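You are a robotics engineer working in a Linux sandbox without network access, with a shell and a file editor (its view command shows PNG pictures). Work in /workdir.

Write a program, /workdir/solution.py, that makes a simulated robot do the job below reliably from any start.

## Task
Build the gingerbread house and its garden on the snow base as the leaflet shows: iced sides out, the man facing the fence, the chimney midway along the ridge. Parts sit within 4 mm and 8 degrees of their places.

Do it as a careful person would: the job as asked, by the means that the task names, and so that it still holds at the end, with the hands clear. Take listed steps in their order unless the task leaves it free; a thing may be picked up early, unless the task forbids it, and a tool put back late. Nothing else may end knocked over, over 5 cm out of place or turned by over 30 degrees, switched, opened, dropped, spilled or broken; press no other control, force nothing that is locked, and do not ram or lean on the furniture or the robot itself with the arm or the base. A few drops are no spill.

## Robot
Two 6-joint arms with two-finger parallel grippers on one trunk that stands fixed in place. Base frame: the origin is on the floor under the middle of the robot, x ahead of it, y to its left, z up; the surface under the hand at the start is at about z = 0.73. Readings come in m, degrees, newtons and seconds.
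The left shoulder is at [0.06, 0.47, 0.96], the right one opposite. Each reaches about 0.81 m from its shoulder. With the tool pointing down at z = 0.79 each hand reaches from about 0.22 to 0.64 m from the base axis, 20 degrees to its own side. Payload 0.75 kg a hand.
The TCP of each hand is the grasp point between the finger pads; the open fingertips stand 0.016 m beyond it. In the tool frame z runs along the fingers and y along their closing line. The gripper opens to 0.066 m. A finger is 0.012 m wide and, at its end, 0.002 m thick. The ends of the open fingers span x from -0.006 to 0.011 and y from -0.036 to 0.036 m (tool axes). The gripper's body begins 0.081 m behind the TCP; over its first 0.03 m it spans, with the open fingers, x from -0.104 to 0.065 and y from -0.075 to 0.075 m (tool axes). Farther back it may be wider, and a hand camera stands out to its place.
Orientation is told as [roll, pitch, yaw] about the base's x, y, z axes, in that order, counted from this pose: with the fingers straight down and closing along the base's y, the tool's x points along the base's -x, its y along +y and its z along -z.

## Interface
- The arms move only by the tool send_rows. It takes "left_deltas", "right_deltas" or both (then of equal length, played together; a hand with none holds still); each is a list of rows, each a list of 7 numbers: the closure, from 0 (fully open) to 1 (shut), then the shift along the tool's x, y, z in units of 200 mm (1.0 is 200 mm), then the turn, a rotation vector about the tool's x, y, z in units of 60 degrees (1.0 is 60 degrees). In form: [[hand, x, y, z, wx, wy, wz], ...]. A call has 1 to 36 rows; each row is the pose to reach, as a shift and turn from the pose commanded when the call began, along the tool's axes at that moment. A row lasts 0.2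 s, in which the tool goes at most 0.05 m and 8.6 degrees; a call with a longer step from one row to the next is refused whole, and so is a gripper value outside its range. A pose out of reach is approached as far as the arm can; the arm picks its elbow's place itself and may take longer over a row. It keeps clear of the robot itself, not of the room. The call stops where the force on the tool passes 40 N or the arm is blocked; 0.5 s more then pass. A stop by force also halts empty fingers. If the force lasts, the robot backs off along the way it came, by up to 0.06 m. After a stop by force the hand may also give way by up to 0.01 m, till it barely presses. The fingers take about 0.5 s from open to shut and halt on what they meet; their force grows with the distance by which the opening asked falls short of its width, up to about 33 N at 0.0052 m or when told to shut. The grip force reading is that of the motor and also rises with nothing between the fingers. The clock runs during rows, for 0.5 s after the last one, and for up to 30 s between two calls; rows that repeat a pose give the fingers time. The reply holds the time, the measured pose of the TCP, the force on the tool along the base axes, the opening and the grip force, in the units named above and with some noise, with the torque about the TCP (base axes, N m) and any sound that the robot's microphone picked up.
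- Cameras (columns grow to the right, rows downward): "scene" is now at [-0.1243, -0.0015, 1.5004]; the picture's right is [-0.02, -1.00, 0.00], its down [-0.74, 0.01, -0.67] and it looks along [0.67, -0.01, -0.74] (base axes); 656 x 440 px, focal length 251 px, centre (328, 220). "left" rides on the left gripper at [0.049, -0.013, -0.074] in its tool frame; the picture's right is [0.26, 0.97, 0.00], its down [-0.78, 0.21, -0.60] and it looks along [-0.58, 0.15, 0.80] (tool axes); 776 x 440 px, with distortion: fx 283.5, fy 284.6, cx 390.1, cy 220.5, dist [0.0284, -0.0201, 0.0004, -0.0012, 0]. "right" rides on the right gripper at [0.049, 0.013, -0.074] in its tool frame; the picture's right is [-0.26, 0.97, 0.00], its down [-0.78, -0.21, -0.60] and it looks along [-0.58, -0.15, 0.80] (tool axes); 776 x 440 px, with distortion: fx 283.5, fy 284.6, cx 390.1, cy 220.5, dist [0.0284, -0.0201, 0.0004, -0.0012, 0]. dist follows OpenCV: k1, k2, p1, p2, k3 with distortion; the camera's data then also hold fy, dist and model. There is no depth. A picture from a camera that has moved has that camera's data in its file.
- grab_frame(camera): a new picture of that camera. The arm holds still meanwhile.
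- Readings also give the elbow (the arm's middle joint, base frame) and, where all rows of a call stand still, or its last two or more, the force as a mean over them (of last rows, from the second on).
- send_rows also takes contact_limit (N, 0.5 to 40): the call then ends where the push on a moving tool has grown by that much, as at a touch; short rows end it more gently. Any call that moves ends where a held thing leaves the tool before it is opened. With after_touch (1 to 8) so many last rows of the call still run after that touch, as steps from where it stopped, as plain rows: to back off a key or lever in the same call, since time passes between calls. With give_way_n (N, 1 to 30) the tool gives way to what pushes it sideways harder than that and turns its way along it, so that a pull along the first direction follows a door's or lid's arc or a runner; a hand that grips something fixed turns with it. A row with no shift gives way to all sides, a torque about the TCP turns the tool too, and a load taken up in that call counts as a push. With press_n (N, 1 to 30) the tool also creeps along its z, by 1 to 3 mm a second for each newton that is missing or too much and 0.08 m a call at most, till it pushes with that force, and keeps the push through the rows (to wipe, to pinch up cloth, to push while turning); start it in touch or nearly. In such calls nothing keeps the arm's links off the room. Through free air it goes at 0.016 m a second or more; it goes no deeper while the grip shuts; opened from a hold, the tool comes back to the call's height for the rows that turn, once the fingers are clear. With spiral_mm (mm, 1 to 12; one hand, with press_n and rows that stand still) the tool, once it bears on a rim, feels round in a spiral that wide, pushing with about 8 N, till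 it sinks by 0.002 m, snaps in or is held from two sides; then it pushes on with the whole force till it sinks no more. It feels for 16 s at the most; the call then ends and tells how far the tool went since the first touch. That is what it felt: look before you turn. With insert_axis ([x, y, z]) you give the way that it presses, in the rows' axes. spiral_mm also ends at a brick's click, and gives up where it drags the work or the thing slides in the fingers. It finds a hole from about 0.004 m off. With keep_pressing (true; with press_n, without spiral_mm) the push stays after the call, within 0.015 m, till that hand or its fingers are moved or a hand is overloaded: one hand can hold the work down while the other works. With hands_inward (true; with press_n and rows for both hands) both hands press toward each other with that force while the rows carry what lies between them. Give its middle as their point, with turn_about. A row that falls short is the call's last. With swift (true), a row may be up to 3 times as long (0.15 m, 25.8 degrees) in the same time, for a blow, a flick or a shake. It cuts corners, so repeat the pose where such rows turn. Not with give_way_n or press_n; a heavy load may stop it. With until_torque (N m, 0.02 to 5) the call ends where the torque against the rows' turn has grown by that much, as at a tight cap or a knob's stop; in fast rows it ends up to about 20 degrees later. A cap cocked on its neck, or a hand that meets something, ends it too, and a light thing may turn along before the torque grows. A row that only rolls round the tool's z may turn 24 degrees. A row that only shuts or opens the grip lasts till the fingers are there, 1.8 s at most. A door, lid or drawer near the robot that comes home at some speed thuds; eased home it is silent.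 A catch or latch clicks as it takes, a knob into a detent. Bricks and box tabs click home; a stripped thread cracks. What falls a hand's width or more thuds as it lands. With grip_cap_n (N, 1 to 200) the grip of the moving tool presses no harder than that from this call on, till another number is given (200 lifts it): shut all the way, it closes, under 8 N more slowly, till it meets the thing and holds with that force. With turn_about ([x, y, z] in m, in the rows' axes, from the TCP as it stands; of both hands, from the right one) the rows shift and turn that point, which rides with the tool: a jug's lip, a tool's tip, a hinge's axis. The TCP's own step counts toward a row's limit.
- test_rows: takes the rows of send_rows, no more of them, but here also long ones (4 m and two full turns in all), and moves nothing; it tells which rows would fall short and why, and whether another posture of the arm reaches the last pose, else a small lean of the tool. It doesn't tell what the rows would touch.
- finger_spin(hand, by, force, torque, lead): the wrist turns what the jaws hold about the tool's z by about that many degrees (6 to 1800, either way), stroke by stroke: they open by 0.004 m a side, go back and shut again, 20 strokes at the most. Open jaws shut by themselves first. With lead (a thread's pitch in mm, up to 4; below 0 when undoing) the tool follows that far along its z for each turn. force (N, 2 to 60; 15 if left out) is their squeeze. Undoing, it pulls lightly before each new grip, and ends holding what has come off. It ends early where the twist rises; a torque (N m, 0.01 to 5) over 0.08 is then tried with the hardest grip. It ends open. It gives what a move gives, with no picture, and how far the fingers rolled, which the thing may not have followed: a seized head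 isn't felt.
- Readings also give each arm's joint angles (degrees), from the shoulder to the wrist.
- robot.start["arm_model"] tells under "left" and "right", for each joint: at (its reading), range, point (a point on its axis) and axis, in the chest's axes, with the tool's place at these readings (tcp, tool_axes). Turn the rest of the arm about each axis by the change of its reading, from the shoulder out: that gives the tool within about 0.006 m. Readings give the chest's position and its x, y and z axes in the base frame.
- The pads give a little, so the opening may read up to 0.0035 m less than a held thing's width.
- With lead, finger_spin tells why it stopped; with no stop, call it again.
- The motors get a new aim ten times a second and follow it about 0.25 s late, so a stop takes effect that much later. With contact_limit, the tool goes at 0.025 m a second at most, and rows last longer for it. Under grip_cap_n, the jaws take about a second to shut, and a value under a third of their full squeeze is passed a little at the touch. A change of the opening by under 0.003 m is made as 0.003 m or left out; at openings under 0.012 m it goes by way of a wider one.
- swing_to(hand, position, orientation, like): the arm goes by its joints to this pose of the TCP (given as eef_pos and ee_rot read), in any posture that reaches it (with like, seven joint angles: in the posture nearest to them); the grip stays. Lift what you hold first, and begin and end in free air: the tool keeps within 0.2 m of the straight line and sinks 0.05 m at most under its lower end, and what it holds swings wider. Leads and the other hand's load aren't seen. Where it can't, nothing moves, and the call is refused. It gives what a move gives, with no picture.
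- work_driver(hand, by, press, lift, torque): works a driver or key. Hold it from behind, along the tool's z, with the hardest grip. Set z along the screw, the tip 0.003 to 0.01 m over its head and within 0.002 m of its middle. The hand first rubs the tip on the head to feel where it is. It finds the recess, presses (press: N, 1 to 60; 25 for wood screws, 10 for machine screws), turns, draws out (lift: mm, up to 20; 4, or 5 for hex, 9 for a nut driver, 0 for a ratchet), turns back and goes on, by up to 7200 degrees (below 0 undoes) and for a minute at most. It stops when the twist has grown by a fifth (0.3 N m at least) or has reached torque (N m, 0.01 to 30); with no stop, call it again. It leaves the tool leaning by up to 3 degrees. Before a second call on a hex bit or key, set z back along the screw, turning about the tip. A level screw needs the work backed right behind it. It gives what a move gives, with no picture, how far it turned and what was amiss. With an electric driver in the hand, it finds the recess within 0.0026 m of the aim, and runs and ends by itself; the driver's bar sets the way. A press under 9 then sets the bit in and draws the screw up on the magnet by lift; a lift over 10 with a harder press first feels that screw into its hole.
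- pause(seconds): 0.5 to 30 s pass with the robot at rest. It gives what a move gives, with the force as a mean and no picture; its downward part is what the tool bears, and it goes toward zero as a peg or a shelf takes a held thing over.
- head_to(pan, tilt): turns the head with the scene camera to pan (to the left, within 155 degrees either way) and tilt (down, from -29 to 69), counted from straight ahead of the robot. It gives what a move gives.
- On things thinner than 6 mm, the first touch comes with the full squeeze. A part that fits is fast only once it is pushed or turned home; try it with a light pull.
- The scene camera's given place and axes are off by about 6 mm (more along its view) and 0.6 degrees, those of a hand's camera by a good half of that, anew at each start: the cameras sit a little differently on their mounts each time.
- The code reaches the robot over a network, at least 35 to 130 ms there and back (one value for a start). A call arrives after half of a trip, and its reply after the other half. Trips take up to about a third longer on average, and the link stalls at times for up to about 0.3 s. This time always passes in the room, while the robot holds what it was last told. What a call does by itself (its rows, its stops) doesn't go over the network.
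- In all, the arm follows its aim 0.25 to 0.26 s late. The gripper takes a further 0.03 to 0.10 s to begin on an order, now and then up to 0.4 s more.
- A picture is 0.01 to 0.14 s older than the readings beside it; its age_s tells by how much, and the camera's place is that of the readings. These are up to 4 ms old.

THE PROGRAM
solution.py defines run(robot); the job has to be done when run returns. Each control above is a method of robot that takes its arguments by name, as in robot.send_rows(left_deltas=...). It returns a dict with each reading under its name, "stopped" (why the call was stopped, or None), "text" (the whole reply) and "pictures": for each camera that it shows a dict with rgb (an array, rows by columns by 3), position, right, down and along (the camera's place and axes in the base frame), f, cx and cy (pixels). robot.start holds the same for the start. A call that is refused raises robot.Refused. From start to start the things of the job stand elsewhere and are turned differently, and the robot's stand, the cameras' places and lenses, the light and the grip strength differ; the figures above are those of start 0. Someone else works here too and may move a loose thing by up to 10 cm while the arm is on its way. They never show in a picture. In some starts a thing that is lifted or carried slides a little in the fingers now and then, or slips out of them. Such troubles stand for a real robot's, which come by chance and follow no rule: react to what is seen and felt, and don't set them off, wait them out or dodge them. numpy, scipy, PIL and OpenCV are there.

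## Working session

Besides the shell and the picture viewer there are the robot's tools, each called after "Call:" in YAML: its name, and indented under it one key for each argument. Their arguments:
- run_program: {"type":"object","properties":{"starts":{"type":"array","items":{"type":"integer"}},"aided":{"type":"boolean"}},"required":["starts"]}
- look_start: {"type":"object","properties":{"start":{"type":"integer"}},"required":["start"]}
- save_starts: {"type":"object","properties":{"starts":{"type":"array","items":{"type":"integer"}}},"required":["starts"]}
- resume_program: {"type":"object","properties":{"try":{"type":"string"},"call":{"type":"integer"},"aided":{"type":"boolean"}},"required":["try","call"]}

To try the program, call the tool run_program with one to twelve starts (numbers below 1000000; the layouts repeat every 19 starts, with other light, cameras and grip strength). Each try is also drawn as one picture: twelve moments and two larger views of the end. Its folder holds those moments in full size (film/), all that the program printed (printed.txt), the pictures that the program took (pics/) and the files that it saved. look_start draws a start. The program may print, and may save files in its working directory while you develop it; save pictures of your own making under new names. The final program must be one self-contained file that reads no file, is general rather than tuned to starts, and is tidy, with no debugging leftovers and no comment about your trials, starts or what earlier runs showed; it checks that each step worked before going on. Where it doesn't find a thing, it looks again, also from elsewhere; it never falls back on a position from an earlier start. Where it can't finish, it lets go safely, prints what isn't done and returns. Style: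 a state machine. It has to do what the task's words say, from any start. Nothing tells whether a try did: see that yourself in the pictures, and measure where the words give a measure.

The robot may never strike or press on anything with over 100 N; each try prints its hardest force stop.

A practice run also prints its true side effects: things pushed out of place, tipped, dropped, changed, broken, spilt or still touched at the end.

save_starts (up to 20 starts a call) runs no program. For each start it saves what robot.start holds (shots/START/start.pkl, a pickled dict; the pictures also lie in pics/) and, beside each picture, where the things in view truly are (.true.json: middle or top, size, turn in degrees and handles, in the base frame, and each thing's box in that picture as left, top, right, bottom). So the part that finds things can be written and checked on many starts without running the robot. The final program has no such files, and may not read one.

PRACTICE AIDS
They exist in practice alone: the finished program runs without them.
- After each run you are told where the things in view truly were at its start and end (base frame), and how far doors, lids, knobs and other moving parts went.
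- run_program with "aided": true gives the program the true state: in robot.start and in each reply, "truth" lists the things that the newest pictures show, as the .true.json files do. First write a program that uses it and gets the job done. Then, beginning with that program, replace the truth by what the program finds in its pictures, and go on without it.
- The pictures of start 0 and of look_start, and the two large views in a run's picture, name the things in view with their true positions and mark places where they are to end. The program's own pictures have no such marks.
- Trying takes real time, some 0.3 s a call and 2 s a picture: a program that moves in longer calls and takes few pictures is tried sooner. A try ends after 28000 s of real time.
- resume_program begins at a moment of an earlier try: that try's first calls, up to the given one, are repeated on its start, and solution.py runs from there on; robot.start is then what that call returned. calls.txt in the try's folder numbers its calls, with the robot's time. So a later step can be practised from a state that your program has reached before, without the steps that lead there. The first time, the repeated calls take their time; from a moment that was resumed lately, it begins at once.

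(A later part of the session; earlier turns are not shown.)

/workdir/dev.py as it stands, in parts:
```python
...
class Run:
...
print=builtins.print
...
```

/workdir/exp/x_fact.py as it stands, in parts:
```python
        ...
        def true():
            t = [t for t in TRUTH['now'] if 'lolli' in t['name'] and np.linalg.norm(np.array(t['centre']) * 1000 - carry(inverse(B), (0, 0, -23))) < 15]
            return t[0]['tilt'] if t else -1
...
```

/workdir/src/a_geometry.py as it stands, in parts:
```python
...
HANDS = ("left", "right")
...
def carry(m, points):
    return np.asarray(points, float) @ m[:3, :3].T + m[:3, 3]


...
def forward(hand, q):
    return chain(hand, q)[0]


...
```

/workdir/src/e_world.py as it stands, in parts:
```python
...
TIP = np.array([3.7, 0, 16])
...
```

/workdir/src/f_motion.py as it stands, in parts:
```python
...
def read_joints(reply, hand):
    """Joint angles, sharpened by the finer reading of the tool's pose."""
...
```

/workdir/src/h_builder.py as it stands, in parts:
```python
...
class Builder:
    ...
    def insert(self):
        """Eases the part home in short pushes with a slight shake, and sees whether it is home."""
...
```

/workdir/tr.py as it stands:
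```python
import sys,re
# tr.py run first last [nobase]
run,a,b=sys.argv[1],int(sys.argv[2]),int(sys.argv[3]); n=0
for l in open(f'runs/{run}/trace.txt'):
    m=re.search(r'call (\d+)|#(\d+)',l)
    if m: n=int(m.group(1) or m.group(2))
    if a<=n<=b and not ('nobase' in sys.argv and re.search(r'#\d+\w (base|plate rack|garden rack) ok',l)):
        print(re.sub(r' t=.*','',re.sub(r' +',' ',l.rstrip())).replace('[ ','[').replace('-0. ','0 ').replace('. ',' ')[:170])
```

Call:
run_program:
  starts: [118,119,120,122,124,125,126,129,130,133]
  aided: true

```text
start 118: the program ran to its end; ended at 1038 s after 655 calls; force stops 0; side effects: none; picture: runs/048_start118/film.png
truly, at the start (base frame, m): snow base middle [0.471, 0.028, 0.746], turned -131.0 degrees; gingerbread side wall middle [0.407, 0.335, 0.776], turned -90.0 degrees; gingerbread side wall middle [0.459, 0.335, 0.776], turned -90.0 degrees; gingerbread front gable middle [0.667, 0.335, 0.797], turned -90.0 degrees; gingerbread back gable middle [0.615, 0.335, 0.797], turned -90.0 degrees; gingerbread roof panel middle [0.511, 0.335, 0.784], turned -90.0 degrees; gingerbread roof panel middle [0.563, 0.335, 0.784], turned -90.0 degrees; gingerbread chimney middle [0.617, -0.325, 0.773], turned -90.0 degrees; forked tree half middle [0.482, -0.235, 0.771], turned -90.0 degrees; pointed tree half middle [0.547, -0.235, 0.774], turned -90.0 degrees; forked tree half middle [0.482, -0.325, 0.771], turned -90.0 degrees; pointed tree half middle [0.547, -0.325, 0.774], turned -90.0 degrees; gingerbread fence middle [0.417, -0.231, 0.76], turned -90.0 degrees; gingerbread fence middle [0.417, -0.329, 0.76], turned -90.0 degrees; gingerbread man middle [0.612, -0.223, 0.771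], turned -90.0 degrees; red lollipop middle [0.679, -0.315, 0.772], turned -90.0 degrees
truly, at the end (base frame, m): snow base middle [0.451, 0.004, 0.746], turned -36.0 degrees; gingerbread side wall middle [0.508, 0.006, 0.782], turned 53.0 degrees; gingerbread side wall middle [0.436, 0.059, 0.782], turned -127.0 degrees; gingerbread front gable middle [0.667, 0.335, 0.797], turned -90.0 degrees; gingerbread back gable middle [0.497, 0.064, 0.813], turned 144.0 degrees; gingerbread roof panel middle [0.511, 0.335, 0.784], turned -90.0 degrees; gingerbread roof panel middle [0.563, 0.335, 0.784], turned -90.0 degrees; gingerbread chimney middle [0.617, -0.325, 0.773], turned -90.0 degrees; forked tree half middle [0.51, -0.088, 0.776], turned 144.0 degrees; pointed tree half middle [0.511, -0.088, 0.79], turned -126.0 degrees; forked tree half middle [0.345, 0.033, 0.776], turned -36.0 degrees; pointed tree half middle [0.346, 0.033, 0.79], turned -127.0 degrees; gingerbread fence middle [0.35, -0.04, 0.765], turned -36.0 degrees; gingerbread fence middle [0.44, -0.106, 0.765], turned -36.0 degrees; gingerbread man middle [0.392, -0.017, 0.777], turned -37.0 degrees; red lollipop middle [0.58, -0.003, 0.777], turned -164.0 degrees
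NOTES 407 right loll j0 BAD; 440 right loll j0 BAD; 479 right loll j0 BAD; 525 hand lolli; 540 hand lolli; 654 not done: front gable; 654 not done: left roof panel; 654 not done: right roof panel; 654 not done: chimney
OFF [] calls 655 t 1038.1 real 2186 cpu 140

start 119: the program ran to its end; ended at 1297 s after 785 calls; force stops 0; side effects: none; picture: runs/048_start119/film.png
truly, at the start (base frame, m): snow base middle [0.412, -0.055, 0.746], turned 6.0 degrees; gingerbread side wall middle [0.357, 0.335, 0.776], turned -90.0 degrees; gingerbread side wall middle [0.409, 0.335, 0.776], turned -90.0 degrees; gingerbread front gable middle [0.617, 0.335, 0.797], turned -90.0 degrees; gingerbread back gable middle [0.565, 0.335, 0.797], turned -90.0 degrees; gingerbread roof panel middle [0.461, 0.335, 0.784], turned -90.0 degrees; gingerbread roof panel middle [0.513, 0.335, 0.784], turned -90.0 degrees; gingerbread chimney middle [0.567, -0.325, 0.773], turned -90.0 degrees; forked tree half middle [0.432, -0.235, 0.771], turned -90.0 degrees; pointed tree half middle [0.497, -0.235, 0.774], turned -90.0 degrees; forked tree half middle [0.432, -0.325, 0.771], turned -90.0 degrees; pointed tree half middle [0.497, -0.325, 0.774], turned -90.0 degrees; gingerbread fence middle [0.367, -0.231, 0.76], turned -90.0 degrees; gingerbread fence middle [0.367, -0.329, 0.76], turned -90.0 degrees; gingerbread man middle [0.562, -0.223, 0.771], turned -90.0 degrees; red lollipop middle [0.629, -0.315, 0.772], turned -90.0 degrees
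truly, at the end (base frame, m): snow base middle [0.428, -0.002, 0.746], turned -41.0 degrees; gingerbread side wall middle [0.484, -0.005, 0.782], turned 49.0 degrees; gingerbread side wall middle [0.417, 0.054, 0.782], turned -131.0 degrees; gingerbread front gable middle [0.424, -0.005, 0.813], turned -41.0 degrees; gingerbread back gable middle [0.476, 0.055, 0.813], turned 139.0 degrees; gingerbread roof panel middle [0.423, 0.049, 0.841], turned -131.0 degrees; gingerbread roof panel middle [0.477, 0.0, 0.841], turned 49.0 degrees; gingerbread chimney middle [0.45, 0.025, 0.89], turned -41.0 degrees; forked tree half middle [0.479, -0.1, 0.776], turned -42.0 degrees; pointed tree half middle [0.325, 0.037, 0.79], turned -131.0 degrees; forked tree half middle [0.325, 0.036, 0.776], turned -41.0 degrees; pointed tree half middle [0.479, -0.1, 0.79], turned -132.0 degrees; gingerbread fence middle [0.407, -0.11, 0.765], turned -42.0 degrees; gingerbread fence middle [0.323, -0.036, 0.765], turned -41.0 degrees; gingerbread man middle [0.367, -0.018, 0.777], turned -41.0 degrees; red lollipop middle [0.555, -0.02, 0.777], turned -37.0 degrees
NOTES 228 right roof j1 BAD; 228 pres roof; 501 man j4; 571 hand lolli; 626 left lolli j0 BAD; 659 left lolli j0 BAD
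OFF [] calls 785 t 1296.4 real 2658 cpu 187

start 120: the program ran to its end; ended at 1060 s after 634 calls; force stops 1, the hardest at 40 N; side effects: none; picture: runs/048_start120/film.png
truly, at the start (base frame, m): snow base middle [0.371, 0.117, 0.746], turned -88.0 degrees; gingerbread side wall middle [0.357, 0.335, 0.776], turned -90.0 degrees; gingerbread side wall middle [0.409, 0.335, 0.776], turned -90.0 degrees; gingerbread front gable middle [0.617, 0.335, 0.797], turned -90.0 degrees; gingerbread back gable middle [0.565, 0.335, 0.797], turned -90.0 degrees; gingerbread roof panel middle [0.461, 0.335, 0.784], turned -90.0 degrees; gingerbread roof panel middle [0.513, 0.335, 0.784], turned -90.0 degrees; gingerbread chimney middle [0.567, -0.325, 0.773], turned -90.0 degrees; forked tree half middle [0.432, -0.235, 0.771], turned -90.0 degrees; pointed tree half middle [0.497, -0.235, 0.774], turned -90.0 degrees; forked tree half middle [0.432, -0.325, 0.771], turned -90.0 degrees; pointed tree half middle [0.497, -0.325, 0.774], turned -90.0 degrees; gingerbread fence middle [0.367, -0.231, 0.76], turned -90.0 degrees; gingerbread fence middle [0.367, -0.329, 0.76], turned -90.0 degrees; gingerbread man middle [0.562, -0.223, 0.771], turned -90.0 degrees; red lollipop middle [0.629, -0.315, 0.772], turned -90.0 degrees
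truly, at the end (base frame, m): snow base middle [0.429, -0.003, 0.746], turned -38.0 degrees; gingerbread side wall middle [0.416, 0.053, 0.782], turned -128.0 degrees; gingerbread side wall middle [0.486, -0.004, 0.782], turned 51.0 degrees; gingerbread front gable middle [0.703, 0.304, 0.797], turned -94.0 degrees; gingerbread back gable middle [0.651, 0.308, 0.797], turned -94.0 degrees; gingerbread roof panel middle [0.545, 0.316, 0.784], turned -94.0 degrees; gingerbread roof panel middle [0.597, 0.312, 0.784], turned -94.0 degrees; gingerbread chimney middle [0.593, -0.35, 0.773], turned -95.0 degrees; forked tree half middle [0.324, 0.029, 0.776], turned -39.0 degrees; pointed tree half middle [0.485, -0.096, 0.79], turned -128.0 degrees; forked tree half middle [0.485, -0.097, 0.776], turned -38.0 degrees; pointed tree half middle [0.323, 0.029, 0.79], turned -129.0 degrees; gingerbread fence middle [0.414, -0.112, 0.765], turned -38.0 degrees; gingerbread fence middle [0.326, -0.042, 0.765], turned -38.0 degrees; gingerbread man middle [0.369, -0.021, 0.777], turned -39.0 degrees; red lollipop middle [0.558, -0.015, 0.777], turned -96.0 degrees
NOTES 31 stopped in row 5 (left hand): the ; 60 surv wall; 169 right wall j3; 175 stopped in row 8 (left hand): the ; 182 stopped in row 6 (left hand): the ; 444 right loll j0 BAD; 483 hand lolli; 498 hand lolli; 633 not done: back gable; 633 not done: front gable; 633 not done: left roof panel; 633 not done: right roof panel; 633 not done: chimney
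OFF [] calls 634 t 1060.3 real 2268 cpu 144

start 122: the program ran to its end; ended at 1290 s after 850 calls; force stops 0; side effects: none; picture: runs/048_start122/film.png
truly, at the start (base frame, m): snow base middle [0.489, 0.014, 0.746], turned -22.0 degrees; gingerbread side wall middle [0.357, 0.335, 0.776], turned -90.0 degrees; gingerbread side wall middle [0.409, 0.335, 0.776], turned -90.0 degrees; gingerbread front gable middle [0.617, 0.335, 0.797], turned -90.0 degrees; gingerbread back gable middle [0.565, 0.335, 0.797], turned -90.0 degrees; gingerbread roof panel middle [0.461, 0.335, 0.784], turned -90.0 degrees; gingerbread roof panel middle [0.513, 0.335, 0.784], turned -90.0 degrees; gingerbread chimney middle [0.567, -0.325, 0.773], turned -90.0 degrees; forked tree half middle [0.432, -0.235, 0.771], turned -90.0 degrees; pointed tree half middle [0.497, -0.235, 0.774], turned -90.0 degrees; forked tree half middle [0.432, -0.325, 0.771], turned -90.0 degrees; pointed tree half middle [0.497, -0.325, 0.774], turned -90.0 degrees; gingerbread fence middle [0.367, -0.231, 0.76], turned -90.0 degrees; gingerbread fence middle [0.367, -0.329, 0.76], turned -90.0 degrees; gingerbread man middle [0.562, -0.223, 0.771], turned -90.0 degrees; red lollipop middle [0.629, -0.315, 0.772], turned -90.0 degrees
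truly, at the end (base frame, m): snow base middle [0.434, 0.001, 0.746], turned -39.0 degrees; gingerbread side wall middle [0.421, 0.057, 0.782], turned -130.0 degrees; gingerbread side wall middle [0.49, -0.001, 0.782], turned 51.0 degrees; gingerbread front gable middle [0.43, -0.003, 0.813], turned -40.0 degrees; gingerbread back gable middle [0.481, 0.059, 0.813], turned 140.0 degrees; gingerbread roof panel middle [0.483, 0.004, 0.841], turned 50.0 degrees; gingerbread roof panel middle [0.428, 0.051, 0.841], turned -130.0 degrees; gingerbread chimney middle [0.455, 0.028, 0.89], turned -40.0 degrees; forked tree half middle [0.33, 0.034, 0.776], turned -39.0 degrees; pointed tree half middle [0.487, -0.096, 0.79], turned -130.0 degrees; forked tree half middle [0.488, -0.096, 0.776], turned -39.0 degrees; pointed tree half middle [0.33, 0.034, 0.79], turned -129.0 degrees; gingerbread fence middle [0.331, -0.037, 0.765], turned -39.0 degrees; gingerbread fence middle [0.417, -0.108, 0.765], turned -40.0 degrees; gingerbread man middle [0.373, -0.017, 0.777], turned -40.0 degrees; red lollipop middle [0.562, -0.014, 0.777], turned -122.0 degrees
NOTES 261 right roof j3 BAD; 261 pres roof; 269 right roof j3; 562 right loll j0 BAD; 615 right loll j0 BAD; 700 left lolli j0 BAD; 741 left lolli j0 BAD
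OFF [] calls 850 t 1290.2 real 2762 cpu 180

start 124: the program ran to its end; ended at 1214 s after 768 calls; force stops 0; side effects: none; picture: runs/048_start124/film.png
truly, at the start (base frame, m): snow base middle [0.434, 0.023, 0.746], turned -25.0 degrees; gingerbread side wall middle [0.357, 0.335, 0.776], turned -90.0 degrees; gingerbread side wall middle [0.409, 0.335, 0.776], turned -90.0 degrees; gingerbread front gable middle [0.617, 0.335, 0.797], turned -90.0 degrees; gingerbread back gable middle [0.565, 0.335, 0.797], turned -90.0 degrees; gingerbread roof panel middle [0.461, 0.335, 0.784], turned -90.0 degrees; gingerbread roof panel middle [0.513, 0.335, 0.784], turned -90.0 degrees; gingerbread chimney middle [0.567, -0.325, 0.773], turned -90.0 degrees; forked tree half middle [0.432, -0.235, 0.771], turned -90.0 degrees; pointed tree half middle [0.497, -0.235, 0.774], turned -90.0 degrees; forked tree half middle [0.432, -0.325, 0.771], turned -90.0 degrees; pointed tree half middle [0.497, -0.325, 0.774], turned -90.0 degrees; gingerbread fence middle [0.367, -0.231, 0.76], turned -90.0 degrees; gingerbread fence middle [0.367, -0.329, 0.76], turned -90.0 degrees; gingerbread man middle [0.562, -0.223, 0.771], turned -90.0 degrees; red lollipop middle [0.629, -0.315, 0.772], turned -90.0 degrees
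truly, at the end (base frame, m): snow base middle [0.44, 0.002, 0.746], turned -42.0 degrees; gingerbread side wall middle [0.43, 0.059, 0.782], turned -132.0 degrees; gingerbread side wall middle [0.497, -0.001, 0.782], turned 48.0 degrees; gingerbread front gable middle [0.436, -0.001, 0.813], turned -42.0 degrees; gingerbread back gable middle [0.49, 0.059, 0.813], turned 138.0 degrees; gingerbread roof panel middle [0.436, 0.053, 0.841], turned -132.0 degrees; gingerbread roof panel middle [0.49, 0.005, 0.841], turned 48.0 degrees; gingerbread chimney middle [0.463, 0.029, 0.89], turned -42.0 degrees; forked tree half middle [0.338, 0.04, 0.776], turned 138.0 degrees; pointed tree half middle [0.337, 0.04, 0.79], turned -132.0 degrees; forked tree half middle [0.49, -0.095, 0.776], turned -42.0 degrees; pointed tree half middle [0.49, -0.095, 0.79], turned -132.0 degrees; gingerbread fence middle [0.335, -0.031, 0.765], turned -42.0 degrees; gingerbread fence middle [0.419, -0.105, 0.765], turned -42.0 degrees; gingerbread man middle [0.379, -0.013, 0.777], turned -42.0 degrees; red lollipop middle [0.567, -0.017, 0.777], turned -2.0 degrees
NOTES 531 hand lolli; 546 hand lolli; 589 left lolli j0 BAD; 626 left lolli j0 BAD; 662 left lolli j0 BAD
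OFF [] calls 768 t 1213.8 real 2450 cpu 183

start 125: the program ran to its end; ended at 1224 s after 804 calls; force stops 0; side effects: none; picture: runs/048_start125/film.png
truly, at the start (base frame, m): snow base middle [0.449, 0.089, 0.746], turned -38.0 degrees; gingerbread side wall middle [0.357, 0.335, 0.776], turned -90.0 degrees; gingerbread side wall middle [0.409, 0.335, 0.776], turned -90.0 degrees; gingerbread front gable middle [0.617, 0.335, 0.797], turned -90.0 degrees; gingerbread back gable middle [0.565, 0.335, 0.797], turned -90.0 degrees; gingerbread roof panel middle [0.461, 0.335, 0.784], turned -90.0 degrees; gingerbread roof panel middle [0.513, 0.335, 0.784], turned -90.0 degrees; gingerbread chimney middle [0.567, -0.325, 0.773], turned -90.0 degrees; forked tree half middle [0.432, -0.235, 0.771], turned -90.0 degrees; pointed tree half middle [0.497, -0.235, 0.774], turned -90.0 degrees; forked tree half middle [0.432, -0.325, 0.771], turned -90.0 degrees; pointed tree half middle [0.497, -0.325, 0.774], turned -90.0 degrees; gingerbread fence middle [0.367, -0.231, 0.76], turned -90.0 degrees; gingerbread fence middle [0.367, -0.329, 0.76], turned -90.0 degrees; gingerbread man middle [0.562, -0.223, 0.771], turned -90.0 degrees; red lollipop middle [0.644, -0.148, 0.741], turned -108.0 degrees
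truly, at the end (base frame, m): snow base middle [0.435, 0.0, 0.746], turned -39.0 degrees; gingerbread side wall middle [0.421, 0.055, 0.782], turned -129.0 degrees; gingerbread side wall middle [0.491, -0.001, 0.782], turned 51.0 degrees; gingerbread front gable middle [0.431, -0.004, 0.813], turned -39.0 degrees; gingerbread back gable middle [0.481, 0.059, 0.813], turned 141.0 degrees; gingerbread roof panel middle [0.428, 0.051, 0.841], turned -129.0 degrees; gingerbread roof panel middle [0.483, 0.004, 0.841], turned 51.0 degrees; gingerbread chimney middle [0.455, 0.027, 0.89], turned -39.0 degrees; forked tree half middle [0.49, -0.094, 0.776], turned -39.0 degrees; pointed tree half middle [0.331, 0.032, 0.79], turned -129.0 degrees; forked tree half middle [0.331, 0.031, 0.776], turned -39.0 degrees; pointed tree half middle [0.49, -0.093, 0.79], turned 51.0 degrees; gingerbread fence middle [0.42, -0.11, 0.765], turned -39.0 degrees; gingerbread fence middle [0.331, -0.039, 0.765], turned -39.0 degrees; gingerbread man middle [0.375, -0.019, 0.777], turned -39.0 degrees; red lollipop middle [0.563, -0.013, 0.777], turned -170.0 degrees
NOTES 241 right roof j3 BAD; 241 pres roof; 249 right roof j3; 279 surv chimn; 568 right loll j0 BAD; 629 right loll j0 BAD; 673 hand lolli
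OFF [] calls 804 t 1224.0 real 2615 cpu 185

start 126: the program ran to its end; ended at 1038 s after 628 calls; force stops 0; side effects: none; picture: runs/048_start126/film.png
truly, at the start (base frame, m): snow base middle [0.444, 0.048, 0.746], turned -80.0 degrees; gingerbread side wall middle [0.357, 0.335, 0.776], turned -90.0 degrees; gingerbread side wall middle [0.409, 0.335, 0.776], turned -90.0 degrees; gingerbread front gable middle [0.617, 0.335, 0.797], turned -90.0 degrees; gingerbread back gable middle [0.565, 0.335, 0.797], turned -90.0 degrees; gingerbread roof panel middle [0.461, 0.335, 0.784], turned -90.0 degrees; gingerbread roof panel middle [0.513, 0.335, 0.784], turned -90.0 degrees; gingerbread chimney middle [0.567, -0.325, 0.773], turned -90.0 degrees; forked tree half middle [0.432, -0.235, 0.771], turned -90.0 degrees; pointed tree half middle [0.497, -0.235, 0.774], turned -90.0 degrees; forked tree half middle [0.432, -0.325, 0.771], turned -90.0 degrees; pointed tree half middle [0.497, -0.325, 0.774], turned -90.0 degrees; gingerbread fence middle [0.367, -0.231, 0.76], turned -90.0 degrees; gingerbread fence middle [0.367, -0.329, 0.76], turned -90.0 degrees; gingerbread man middle [0.562, -0.223, 0.771], turned -90.0 degrees; red lollipop middle [0.629, -0.315, 0.772], turned -90.0 degrees
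truly, at the end (base frame, m): snow base middle [0.435, -0.003, 0.746], turned -41.0 degrees; gingerbread side wall middle [0.492, -0.006, 0.782], turned 49.0 degrees; gingerbread side wall middle [0.424, 0.054, 0.782], turned -131.0 degrees; gingerbread front gable middle [0.432, -0.005, 0.813], turned -41.0 degrees; gingerbread back gable middle [0.484, 0.055, 0.813], turned 139.0 degrees; gingerbread roof panel middle [0.485, 0.0, 0.841], turned 49.0 degrees; gingerbread roof panel middle [0.431, 0.049, 0.841], turned -131.0 degrees; gingerbread chimney middle [0.458, 0.025, 0.89], turned -41.0 degrees; forked tree half middle [0.333, 0.034, 0.776], turned -42.0 degrees; pointed tree half middle [0.486, -0.099, 0.79], turned -131.0 degrees; forked tree half middle [0.486, -0.1, 0.776], turned 139.0 degrees; pointed tree half middle [0.334, 0.034, 0.79], turned -132.0 degrees; gingerbread fence middle [0.414, -0.111, 0.765], turned -41.0 degrees; gingerbread fence middle [0.331, -0.038, 0.765], turned -41.0 degrees; gingerbread man middle [0.374, -0.019, 0.777], turned -41.0 degrees; red lollipop middle [0.563, -0.021, 0.777], turned -83.0 degrees
NOTES 221 right roof j1 BAD; 221 pres roof; 509 hand lolli
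OFF [] calls 628 t 1037.8 real 2146 cpu 155

start 129: the program ran to its end; ended at 1334 s after 855 calls; force stops 0; side effects: none; picture: runs/048_start129/film.png
truly, at the start (base frame, m): snow base middle [0.401, 0.109, 0.746], turned -90.0 degrees; gingerbread side wall middle [0.257, 0.335, 0.776], turned -90.0 degrees; gingerbread side wall middle [0.309, 0.335, 0.776], turned -90.0 degrees; gingerbread front gable middle [0.517, 0.335, 0.797], turned -90.0 degrees; gingerbread back gable middle [0.465, 0.335, 0.797], turned -90.0 degrees; gingerbread roof panel middle [0.361, 0.335, 0.784], turned -90.0 degrees; gingerbread roof panel middle [0.413, 0.335, 0.784], turned -90.0 degrees; gingerbread chimney middle [0.467, -0.325, 0.773], turned -90.0 degrees; forked tree half middle [0.332, -0.235, 0.771], turned -90.0 degrees; pointed tree half middle [0.397, -0.235, 0.774], turned -90.0 degrees; forked tree half middle [0.332, -0.325, 0.771], turned -90.0 degrees; pointed tree half middle [0.397, -0.325, 0.774], turned -90.0 degrees; gingerbread fence middle [0.267, -0.231, 0.76], turned -90.0 degrees; gingerbread fence middle [0.267, -0.329, 0.76], turned -90.0 degrees; gingerbread man middle [0.462, -0.223, 0.771], turned -90.0 degrees; red lollipop middle [0.514, -0.342, 0.749], turned 13.0 degrees
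truly, at the end (base frame, m): snow base middle [0.441, -0.001, 0.746], turned -41.0 degrees; gingerbread side wall middle [0.498, -0.004, 0.782], turned 49.0 degrees; gingerbread side wall middle [0.43, 0.055, 0.782], turned -131.0 degrees; gingerbread front gable middle [0.437, -0.004, 0.813], turned -41.0 degrees; gingerbread back gable middle [0.49, 0.056, 0.813], turned 139.0 degrees; gingerbread roof panel middle [0.49, 0.002, 0.841], turned 49.0 degrees; gingerbread roof panel middle [0.436, 0.05, 0.841], turned -131.0 degrees; gingerbread chimney middle [0.464, 0.026, 0.89], turned 139.0 degrees; forked tree half middle [0.492, -0.099, 0.776], turned 139.0 degrees; pointed tree half middle [0.338, 0.035, 0.79], turned -131.0 degrees; forked tree half middle [0.338, 0.036, 0.776], turned -41.0 degrees; pointed tree half middle [0.492, -0.099, 0.79], turned 49.0 degrees; gingerbread fence middle [0.421, -0.109, 0.765], turned -41.0 degrees; gingerbread fence middle [0.336, -0.037, 0.765], turned -41.0 degrees; gingerbread man middle [0.38, -0.018, 0.777], turned -42.0 degrees; red lollipop middle [0.567, -0.02, 0.777], turned 176.0 degrees
NOTES 85 note wall; 502 man j2 BAD; 606 hand lolli; 621 hand lolli; 670 left lolli j0 BAD; 730 left lolli j0 BAD
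OFF [] calls 855 t 1333.8 real 2755 cpu 191

start 130: the program ran to its end; ended at 2002 s after 1028 calls; force stops 0; side effects: none; picture: runs/048_start130/film.png
truly, at the start (base frame, m): snow base middle [0.419, 0.002, 0.746], turned -128.0 degrees; gingerbread side wall middle [0.356, 0.334, 0.776], turned -90.0 degrees; gingerbread side wall middle [0.408, 0.334, 0.776], turned -90.0 degrees; gingerbread front gable middle [0.616, 0.335, 0.797], turned -90.0 degrees; gingerbread back gable middle [0.564, 0.335, 0.797], turned -90.0 degrees; gingerbread roof panel middle [0.46, 0.334, 0.784], turned -90.0 degrees; gingerbread roof panel middle [0.512, 0.335, 0.784], turned -90.0 degrees; gingerbread chimney middle [0.569, -0.325, 0.773], turned -90.0 degrees; forked tree half middle [0.433, -0.236, 0.771], turned -90.0 degrees; pointed tree half middle [0.498, -0.236, 0.774], turned -90.0 degrees; forked tree half middle [0.434, -0.326, 0.771], turned -90.0 degrees; pointed tree half middle [0.499, -0.326, 0.774], turned -90.0 degrees; gingerbread fence middle [0.368, -0.232, 0.76], turned -90.0 degrees; gingerbread fence middle [0.369, -0.33, 0.76], turned -90.0 degrees; gingerbread man middle [0.563, -0.223, 0.771], turned -90.0 degrees; red lollipop middle [0.649, -0.311, 0.759], turned 86.0 degrees
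truly, at the end (base frame, m): snow base middle [0.43, 0.0, 0.746], turned -40.0 degrees; gingerbread side wall middle [0.487, -0.001, 0.782], turned 50.0 degrees; gingerbread side wall middle [0.417, 0.057, 0.782], turned -130.0 degrees; gingerbread front gable middle [0.427, -0.003, 0.813], turned -40.0 degrees; gingerbread back gable middle [0.478, 0.058, 0.813], turned 140.0 degrees; gingerbread roof panel middle [0.423, 0.052, 0.839], turned 50.0 degrees; gingerbread roof panel middle [0.48, 0.004, 0.841], turned 50.0 degrees; gingerbread chimney middle [0.552, -0.327, 0.773], turned -74.0 degrees; forked tree half middle [0.327, 0.036, 0.776], turned -40.0 degrees; pointed tree half middle [0.327, 0.037, 0.79], turned 47.0 degrees; forked tree half middle [0.483, -0.097, 0.776], turned 140.0 degrees; pointed tree half middle [0.482, -0.097, 0.79], turned -130.0 degrees; gingerbread fence middle [0.326, -0.036, 0.765], turned -40.0 degrees; gingerbread fence middle [0.412, -0.109, 0.765], turned -40.0 degrees; gingerbread man middle [0.37, -0.017, 0.777], turned -41.0 degrees; red lollipop middle [0.558, -0.017, 0.777], turned 41.0 degrees
NOTES 192 set_ roof; 245 note roof; 264 hand roof; 285 hand roof; 429 set_ chimn; 727 right loll j0 BAD; 790 hand lolli; 803 hand lolli; 815 thud; 815 note lolli; 837 hand lolli; 852 hand lolli; 967 the base is out of reach; 969 the base is out of reach; 971 the base is out of reach; 973 the base is out of reach; 975 the base is out of reach; 983 stopped in row 7 (left hand): the ; 990 the finger tips met something; 1010 right roof j2 BAD; 1010 pres roof; 1027 not done: left roof panel; 1027 not done: chimney
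OFF ['left roof '] calls 1028 t 2002.0 real 3407 cpu 390

start 133: the program ran to its end; ended at 1253 s after 833 calls; force stops 0; side effects: none; picture: runs/048_start133/film.png
truly, at the start (base frame, m): snow base middle [0.443, 0.009, 0.746], turned 50.0 degrees; gingerbread side wall middle [0.357, 0.335, 0.776], turned -90.0 degrees; gingerbread side wall middle [0.409, 0.335, 0.776], turned -90.0 degrees; gingerbread front gable middle [0.617, 0.335, 0.797], turned -90.0 degrees; gingerbread back gable middle [0.565, 0.335, 0.797], turned -90.0 degrees; gingerbread roof panel middle [0.461, 0.335, 0.784], turned -90.0 degrees; gingerbread roof panel middle [0.513, 0.335, 0.784], turned -90.0 degrees; gingerbread chimney middle [0.567, -0.325, 0.773], turned -89.0 degrees; forked tree half middle [0.432, -0.235, 0.771], turned -90.0 degrees; pointed tree half middle [0.497, -0.235, 0.774], turned -90.0 degrees; forked tree half middle [0.432, -0.325, 0.771], turned -90.0 degrees; pointed tree half middle [0.497, -0.325, 0.774], turned -90.0 degrees; gingerbread fence middle [0.367, -0.231, 0.76], turned -90.0 degrees; gingerbread fence middle [0.367, -0.329, 0.76], turned -90.0 degrees; gingerbread man middle [0.562, -0.223, 0.771], turned -90.0 degrees; red lollipop middle [0.603, -0.312, 0.754], turned -153.0 degrees
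truly, at the end (base frame, m): snow base middle [0.434, -0.002, 0.746], turned -43.0 degrees; gingerbread side wall middle [0.491, -0.007, 0.782], turned 47.0 degrees; gingerbread side wall middle [0.425, 0.055, 0.782], turned -133.0 degrees; gingerbread front gable middle [0.43, -0.004, 0.813], turned -43.0 degrees; gingerbread back gable middle [0.485, 0.054, 0.813], turned 137.0 degrees; gingerbread roof panel middle [0.431, 0.05, 0.841], turned -133.0 degrees; gingerbread roof panel middle [0.484, 0.0, 0.841], turned 47.0 degrees; gingerbread chimney middle [0.457, 0.024, 0.89], turned -43.0 degrees; forked tree half middle [0.333, 0.039, 0.776], turned -43.0 degrees; pointed tree half middle [0.333, 0.04, 0.79], turned -135.0 degrees; forked tree half middle [0.481, -0.1, 0.776], turned -43.0 degrees; pointed tree half middle [0.48, -0.101, 0.79], turned 47.0 degrees; gingerbread fence middle [0.328, -0.033, 0.765], turned -43.0 degrees; gingerbread fence middle [0.409, -0.109, 0.765], turned -44.0 degrees; gingerbread man middle [0.372, -0.016, 0.777], turned -43.0 degrees; red lollipop middle [0.56, -0.025, 0.777], turned 127.0 degrees
NOTES 273 right roof j1 BAD; 273 pres roof; 578 hand lolli; 593 hand lolli; 638 left lolli j0 BAD; 685 left lolli j0 BAD; 725 left lolli j0 BAD
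OFF [] calls 833 t 1253.0 real 2647 cpu 187
```

```bash
cd /workdir; grep -n "gable" runs/048_start118/trace.txt | grep -v " ok \| NO " | cut -c1-150 | head -40; python3 tr.py 048_start120 14 64 | cut -c1-190 | head -70
```

```text
117:APPROACH [back gable] call 113 t=190 real=432 cpu=26
122:GRIP [back gable] call 117 t=196 real=444 cpu=27
125:STEER [back gable] call 122 t=205 real=463 cpu=28
126:BRING [back gable] call 122 t=205 real=463 cpu=28
127:POST [back gable] call 125 t=214 real=482 cpu=28
133:ALIGN [back gable] call 129 t=226 real=508 cpu=30
141:INSERT [back gable] call 138 t=238 real=536 cpu=32
156:RELEASE [back gable] call 147 t=254 real=587 cpu=33
157:INSPECT [back gable] call 149 t=258 real=595 cpu=33
162:    RESULT back gable True jams 1 [1.2 0.4] [ 0.7  0.6 -0.7] true [0.7 0.  0.  0.  0. ]
163:CHOOSE [back gable] call 151 t=258 real=598 cpu=34
164:CHOOSE [front gable] call 151 t=258 real=599 cpu=34
165:CHOOSE [front gable] call 151 t=258 real=599 cpu=35
166:CHOOSE [front gable] call 151 t=258 real=599 cpu=35
167:CHOOSE [front gable] call 151 t=258 real=600 cpu=35
168:CHOOSE [front gable] call 151 t=258 real=600 cpu=36
169:CHOOSE [front gable] call 151 t=258 real=600 cpu=36
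170:CHOOSE [front gable] call 151 t=258 real=601 cpu=36
762:not done: front gable
768:FINAL back gable [1.9 0.6 0.  0.  0. ]
769:FINAL front gable [-19.8 399.7 -16.  -54.    0. ]
 base ok | #15r e60 q0.97 s175 z2.4 d4.2/0.3
 base ok | #17r e61 q0.97 s163 z1.3 d1.3/0.2
 base [367.4 119.7 753.5 -0.2 0.1 -87 ] [([0.371, 0.117, 0.746], -88.0)]
CHOOSE [None] call 18
SLIDE_BASE [left wall] call 18
 base ok | #20l e45 q0.86 s114 z0.8 d1.0/0.2
 base ok | #22l e45 q0.88 s95 z2.4 d1.0/0.2
 nudge #23 0 [-0.1] [-0.1]
 base ok | #26r e57 q0.93 s177 z2.1 d1.4/0.9
 base ok | #28r e55 q0.91 s161 z2.1 d0.2/0.4
 nudge #29 0 [-0.4] [-0.4]
 STOP 31 stopped in row 5 (left hand): the force on the tool passed its limit at 40 N (the readings are from after the stop); the commanded pose is now the measured one
blocked: stopped in row 5 (left hand): the force on the tool passed its limit at 40 N (the readings are from after the stop); the commanded pose is now the measured one
BACK_OFF [left wall] call 31
CHOOSE [left wall] call 33
SLIDE_BASE [left wall] call 33
 base ok | #37l e39 q0.82 s114 z1.7 d10.1/0.2
 base ok | #39l e42 q0.85 s115 z3.0 d1.6/0.3
 nudge #40 0 [0.5] [0.5]
 base ok | #43r e57 q0.92 s176 z1.7 d1.5/0.7
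 base ok | #45r e48 q0.89 s158 z2.7 d0.3/0.4
 nudge #48 0 [0.9] [0.9]
 base ok | #51l e42 q0.85 s116 z1.4 d7.6/1.1 | #52r e40 q0.78 s122 z2.0 d7.8/1.1
 base ok | #54l e46 q0.82 s140 z1.0 d0.9/0.1 | #55r e51 q0.89 s172 z3.4 d1.5/0.3
 base [428.9 109.5 750.9 0.2 0.2 -91 ] [([0.432, 0.106, 0.746], -92.0)]
CHOOSE [left wall] call 57
 grasp left [-3.7 60 0 90 0 0 ] 0.0 final [351.4 335 773.6]
APPROACH [left wall] call 57
 plate rack NO | #60l e-27 q0.04 s59 z0.5 d0.8/0.1
 wall NO | #60l e-21 q0.00 s40 z0.0 d0.0/0.0
SURVEY [left wall] call 60
 mat NO | #63s e-10 q0.74 s38 z7.5 d61.2/3.9
 plate rack NO | #63s e-7 q0.36 s16 z3.2 d41.0/1.7
 plate rack ok | #63s e8 q0.83 s12 z0.1 d1.7/0.3
 garden rack ok | #63s e11 q0.80 s30 z4.1 d43.4/5.1
 block NO | #63s e-0 q0.67 s7 z3.2 d17.1/0.9
 base ok | #63s e20 q0.83 s41 z4.0 d22.6/0.6
TAKE_BEARINGS [left wall] call 63
```

```bash
cd /workdir && cat > tmp/a.py <<'E'
import sys; sys.path.insert(0,'/workdir')
from dev import *
np.set_printoptions(precision=1,suppress=True,linewidth=200)
R=Run('048_start120')
for n in list(range(22,34))+list(range(39,56)):
    name,kw,r=R.calls[n-1]
    if name!='send_rows':
        t=[t for t in r.get('truth',[]) if t['name'] in('snow base','gingerbread chimney','gingerbread front gable')]
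        print(n,[(x['name'][-4:],x['centre'],x['yaw'],x['tilt']) for x in t]); continue
    s=''
    for h in HANDS:
        if h+'_deltas' in kw: s+=' %s %d tip %s F %s'%(h[0],len(kw[h+'_deltas']),carry(forward(h,read_joints(r,h)),TIP),np.array(r[h+'_contact_force']))
    print(n,s)
E
python3 tmp/a.py; python3 show.py 048_start120 28,37,45,51 0.9 2 - raw
```

```text
22 [('base', [0.371, 0.117, 0.746], -88.0, 0), ('able', [0.617, 0.335, 0.797], -90.0, 0), ('mney', [0.567, -0.325, 0.773], -90.0, 0)]
23  l 2 tip [325.  218.4 754.6] F [-0.5  0.5  1.5]
24  l 5 tip [326.1 217.3 745.6] F [-3.2  4.4 20.2]
25  r 22 tip [332.8   6.6 786.3] F [-2.7 -4.3  1.1]
26 [('base', [0.371, 0.117, 0.746], -88.0, 0), ('able', [0.617, 0.335, 0.797], -90.0, 0), ('mney', [0.567, -0.325, 0.773], -90.0, 0)]
27  r 1 tip [334.9   9.7 763.1] F [0.7 0.  1.8]
28 [('base', [0.371, 0.117, 0.746], -88.0, 0), ('able', [0.617, 0.335, 0.797], -90.0, 0), ('mney', [0.567, -0.325, 0.773], -90.0, 0)]
29  r 3 tip [335.5   8.9 753.4] F [0.7 1.  0.9]
30  r 5 tip [335.3   7.9 744.7] F [-2.2 -2.6  8.1]
31  l 8 tip [334.8 211.9 745.6] F [ 8.5 -6.2 -0.6] r 8 tip [345.2   3.4 744.8] F [ 2.  -0.5  5.6]
32  l 8 tip [327.8 217.3 778.7] F [-0.4  0.  -3.2]
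33  r 8 tip [337.7   0.1 776.4] F [ 2.8  4.5 -2.6]
39 [('base', [0.38, 0.111, 0.746], -88.0, 0), ('able', [0.636, 0.329, 0.797], -90.0, 8), ('mney', [0.575, -0.331, 0.773], -90.0, 0)]
40  l 2 tip [334.7 212.  754.6] F [-2.1  1.9  1.3]
41  l 5 tip [335.  210.9 745.8] F [-2.6  3.2  8.7]
42  r 22 tip [341.5   1.6 786.6] F [-3.  -4.8  2. ]
43 [('base', [0.38, 0.111, 0.746], -88.0, 0), ('able', [0.636, 0.329, 0.797], -90.0, 8), ('mney', [0.575, -0.331, 0.773], -90.0, 0)]
44  r 1 tip [344.8   3.1 761.5] F [-2.9 -4.   1.5]
45 [('base', [0.38, 0.111, 0.746], -88.0, 0), ('able', [0.636, 0.329, 0.797], -90.0, 8), ('mney', [0.575, -0.331, 0.773], -90.0, 0)]
46  r 3 tip [346.2   3.1 754.7] F [0.3 0.  1.3]
47  r 1 tip [346.    2.8 753. ] F [0.6 0.8 1.6]
48  r 1 tip [343.8   1.3 751. ] F [1.  1.8 1.1]
49  r 5 tip [344.6   1.2 744.7] F [ -7.3 -11.2  10.9]
50  l 8 tip [395.2 208.3 745.4] F [-10.2   5.7  11.7] r 8 tip [388.4  -1.3 744.5] F [-9.2 -7.6  7.1]
51 [('base', [0.433, 0.106, 0.746], -92.0, 0), ('able', [0.702, 0.304, 0.797], -94.0, 8), ('mney', [0.594, -0.35, 0.773], -94.0, 0)]
52 [('base', [0.433, 0.106, 0.746], -92.0, 0), ('able', [0.702, 0.304, 0.797], -94.0, 8), ('mney', [0.594, -0.35, 0.773], -94.0, 0)]
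53  l 7 tip [394.7 209.3 778.7] F [ 1.2  0.  -3. ] r 7 tip [388.   -2.9 778.8] F [ 0.3  0.1 -3.2]
54 [('base', [0.432, 0.106, 0.746], -92.0, 0), ('able', [0.702, 0.304, 0.797], -94.0, 8), ('mney', [0.594, -0.35, 0.773], -94.0, 0)]
55 [('base', [0.432, 0.106, 0.746], -92.0, 0), ('able', [0.702, 0.304, 0.797], -94.0, 8), ('mney', [0.594, -0.35, 0.773], -94.0, 0)]
```

View /workdir/tmp/m.png

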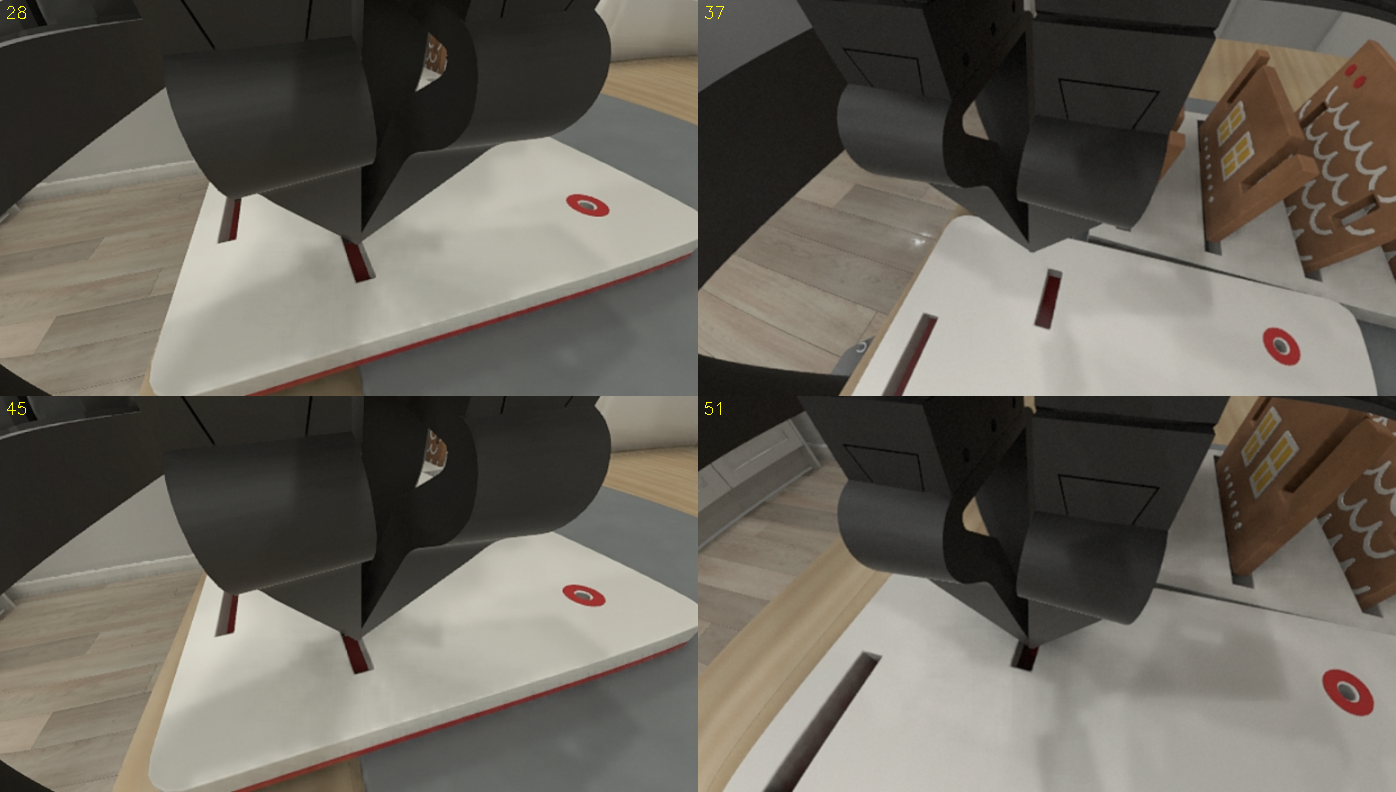

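```bash
cd /workdir && cat > tmp/a.py <<'E'
import pickle,numpy as np,glob
np.set_printoptions(precision=0,suppress=True,linewidth=200)
rows=[]
for f in sorted(glob.glob('runs/04[458]_start*/log.pkl')):
    L=pickle.load(open(f,'rb')); st=L['states']; C=L['calls']
    def pos(n,step,name):
        while 0<n<=len(C):
            t=[t for t in C[n-1][2].get('truth') or [] if name in t['name']] if C[n-1][0]=='grab_frame' else []
            if t: return np.array(max(t,key=lambda t:t['centre'][1] if 'man' in name else -t['centre'][1])['centre'][:2])*1000,t[0]['yaw']
            n+=step
        return np.zeros(2),0
    for k,s in enumerate(st[:-1]):
        if s[0]!='slide_base': continue
        a,b=s[2],st[k+1][2]
        both=[n for n in range(a+1,b+1) if 'left_deltas' in C[n-1][1] and 'right_deltas' in C[n-1][1]]
        if not both: continue
        n=both[0]; r=C[n-1][2]; p=C[n-2][2]
        F=np.array([r[h+'_contact_force'] for h in('left','right')]); P=np.array([p[h+'_contact_force'][2] for h in('left','right')])
        dm=np.linalg.norm(pos(b,-1,'bread man')[0]-pos(a,-1,'bread man')[0]); b0,b1=pos(a,-1,'snow'),pos(b,-1,'snow')
        rows.append((dm,f[5:-8].replace('_start',':'),a,P,F[:,2],np.linalg.norm(F[:,:2],axis=1),b0[0],b0[1],b1[0]-b0[0],b1[1]-b0[1]))
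rows.sort(key=lambda r:-r[0])
print(len(rows))
for r in rows[:14]: print('%.0f'%r[0],*r[1:])
print('press before',np.percentile([r[3].sum() for r in rows],[10,50,90,100]),'after',np.percentile([r[4].sum() for r in rows],[10,50,90,100]),'horiz',np.percentile([r[5].sum() for r in rows],[10,50,90,100]))
for r in sorted(rows,key=lambda r:-r[4].sum())[:6]: print('%.0f'%r[0],*r[1:])
for r in rows:
    if r[1].split(':')[1] in ('101','6','25','120'): print('L6 %.0f'%r[0],*r[1:])
E
python3 tmp/a.py; ls runs | grep "^04[45]" | tr '\n' ' '; grep -h "front gable middle" -o runs/*/printed.txt | head -1; python3 - <<'E'
import json,glob
for s in range(19):
    f=glob.glob(f'/workdir/shots/{s}/pics/*scene*.true.json') or glob.glob(f'/workdir/shots/{s}/*scene*.true.json')
    if not f: continue
    T=json.load(open(f[0])); T=T if isinstance(T,list) else T.get('things',T)
    g=[t for t in T if 'front gable' in t['name']]; b=[t for t in T if 'snow' in t['name']]
    k='centre' if 'centre' in b[0] else 'middle'
    print(s,g and g[0][k][:2],b[0][k][:2],b[0].get('yaw'),end=' | ')
E
```

```text
69
43 048:120 33 [ 8. 11.] [12.  7.] [12. 12.] [371. 117.] -88.0 [ 61. -11.] -4.0
33 048:125 249 [17.  6.] [15.  7.] [21. 10.] [431. 114.] -86.0 [   4. -115.] 47.0
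19 044:6 290 [9. 6.] [7. 4.] [ 8. 11.] [423. 110.] -91.0 [  12. -115.] 49.0
4 044:11 252 [11.  6.] [10.  4.] [13.  7.] [431. 110.] -86.0 [   5. -109.] 46.0
4 045:96 240 [13. 14.] [ 9. -0.] [14.  7.] [450. 110.] -88.0 [   9. -113.] 46.0
4 048:122 269 [12.  5.] [8. 9.] [11. 11.] [431. 111.] -87.0 [   3. -111.] 48.0
4 044:15 254 [12.  4.] [13.  6.] [18. 10.] [423. 111.] -90.0 [  18. -113.] 48.0
4 044:6 18 [6. 7.] [10.  9.] [13. 13.] [371. 117.] -88.0 [52. -7.] -3.0
4 045:104 251 [14.  2.] [9. 4.] [11. 10.] [438. 113.] -86.0 [   1. -114.] 46.0
3 044:10 242 [15. 12.] [9. 4.] [12.  9.] [435. 111.] -88.0 [   6. -110.] 48.0
3 044:12 250 [15.  6.] [10.  6.] [15. 10.] [425. 109.] -89.0 [  10. -112.] 48.0
3 045:102 247 [12.  8.] [12.  5.] [15.  9.] [424. 111.] -89.0 [  10. -113.] 47.0
3 048:119 236 [15.  4.] [14.  7.] [15. 11.] [425. 104.] -90.0 [   2. -107.] 49.0
3 048:133 281 [12.  5.] [14.  7.] [19. 12.] [439. 108.] -85.0 [  -5. -110.] 41.0
press before [10. 16. 22. 33.] after [ 5. 12. 19. 24.] horiz [13. 21. 28. 34.]
2 045:108 238 [12.  8.] [15.  9.] [21. 14.] [428. 113.] -90.0 [   8. -116.] 49.0
1 045:98 66 [8. 5.] [ 8. 15.] [ 8. 15.] [442.  75.] -24.0 [18.  9.] -59.0
0 048:118 151 [12. 11.] [15.  8.] [18.  9.] [446. 111.] -91.0 [   6. -107.] 55.0
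3 048:133 281 [12.  5.] [14.  7.] [19. 12.] [439. 108.] -85.0 [  -5. -110.] 41.0
33 048:125 249 [17.  6.] [15.  7.] [21. 10.] [431. 114.] -86.0 [   4. -115.] 47.0
3 048:119 236 [15.  4.] [14.  7.] [15. 11.] [425. 104.] -90.0 [   2. -107.] 49.0
L6 43 048:120 33 [ 8. 11.] [12.  7.] [12. 12.] [371. 117.] -88.0 [ 61. -11.] -4.0
L6 19 044:6 290 [9. 6.] [7. 4.] [ 8. 11.] [423. 110.] -91.0 [  12. -115.] 49.0
L6 4 044:6 18 [6. 7.] [10.  9.] [13. 13.] [371. 117.] -88.0 [52. -7.] -3.0
L6 0 048:120 18 [16.  8.] [-1.  6.] [11.  2.] [371. 117.] -88.0 [0. 0.] 0.0
L6 0 048:120 196 [9. 7.] [4. 3.] [9. 7.] [433. 106.] -92.0 [  -4. -109.] 54.0
044_start1 044_start10 044_start11 044_start12 044_start15 044_start16 044_start4 044_start5 044_start6 044_start8 045_start102 045_start104 045_start108 045_start109 045_start112 045_start113 045_start95 045_start96 045_start97 045_start98 0 [0.617, 0.335] [0.443, 0.009] 50.0 | 1 [0.667, 0.335] [0.52, 0.006] -64.0 | 2 [0.617, 0.335] [0.449, -0.002] -117.0 | 3 [0.669, 0.327] [0.546, 0.036] 90.0 | 4 [0.667, 0.335] [0.471, 0.028] -131.0 | 5 [0.617, 0.335] [0.412, -0.055] 6.0 | 6 [0.617, 0.335] [0.371, 0.117] -88.0 | 7 [0.517, 0.335] [0.4, 0.073] -50.0 | 8 [0.617, 0.335] [0.489, 0.014] -22.0 | 9 [0.617, 0.335] [0.5, 0.067] 6.0 | 10 [0.617, 0.335] [0.434, 0.023] -25.0 | 11 [0.617, 0.335] [0.449, 0.089] -38.0 | 12 [0.617, 0.335] [0.444, 0.048] -80.0 | 13 [0.567, 0.335] [0.366, -0.037] 178.0 | 14 [0.617, 0.335] [0.464, 0.005] 27.0 | 15 [0.517, 0.335] [0.401, 0.109] -90.0 | 16 [0.616, 0.335] [0.419, 0.002] -128.0 | 17 [0.567, 0.335] [0.42, -0.001] -113.0 | 18 [0.617, 0.335] [0.451, 0.016] -172.0 | 
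```

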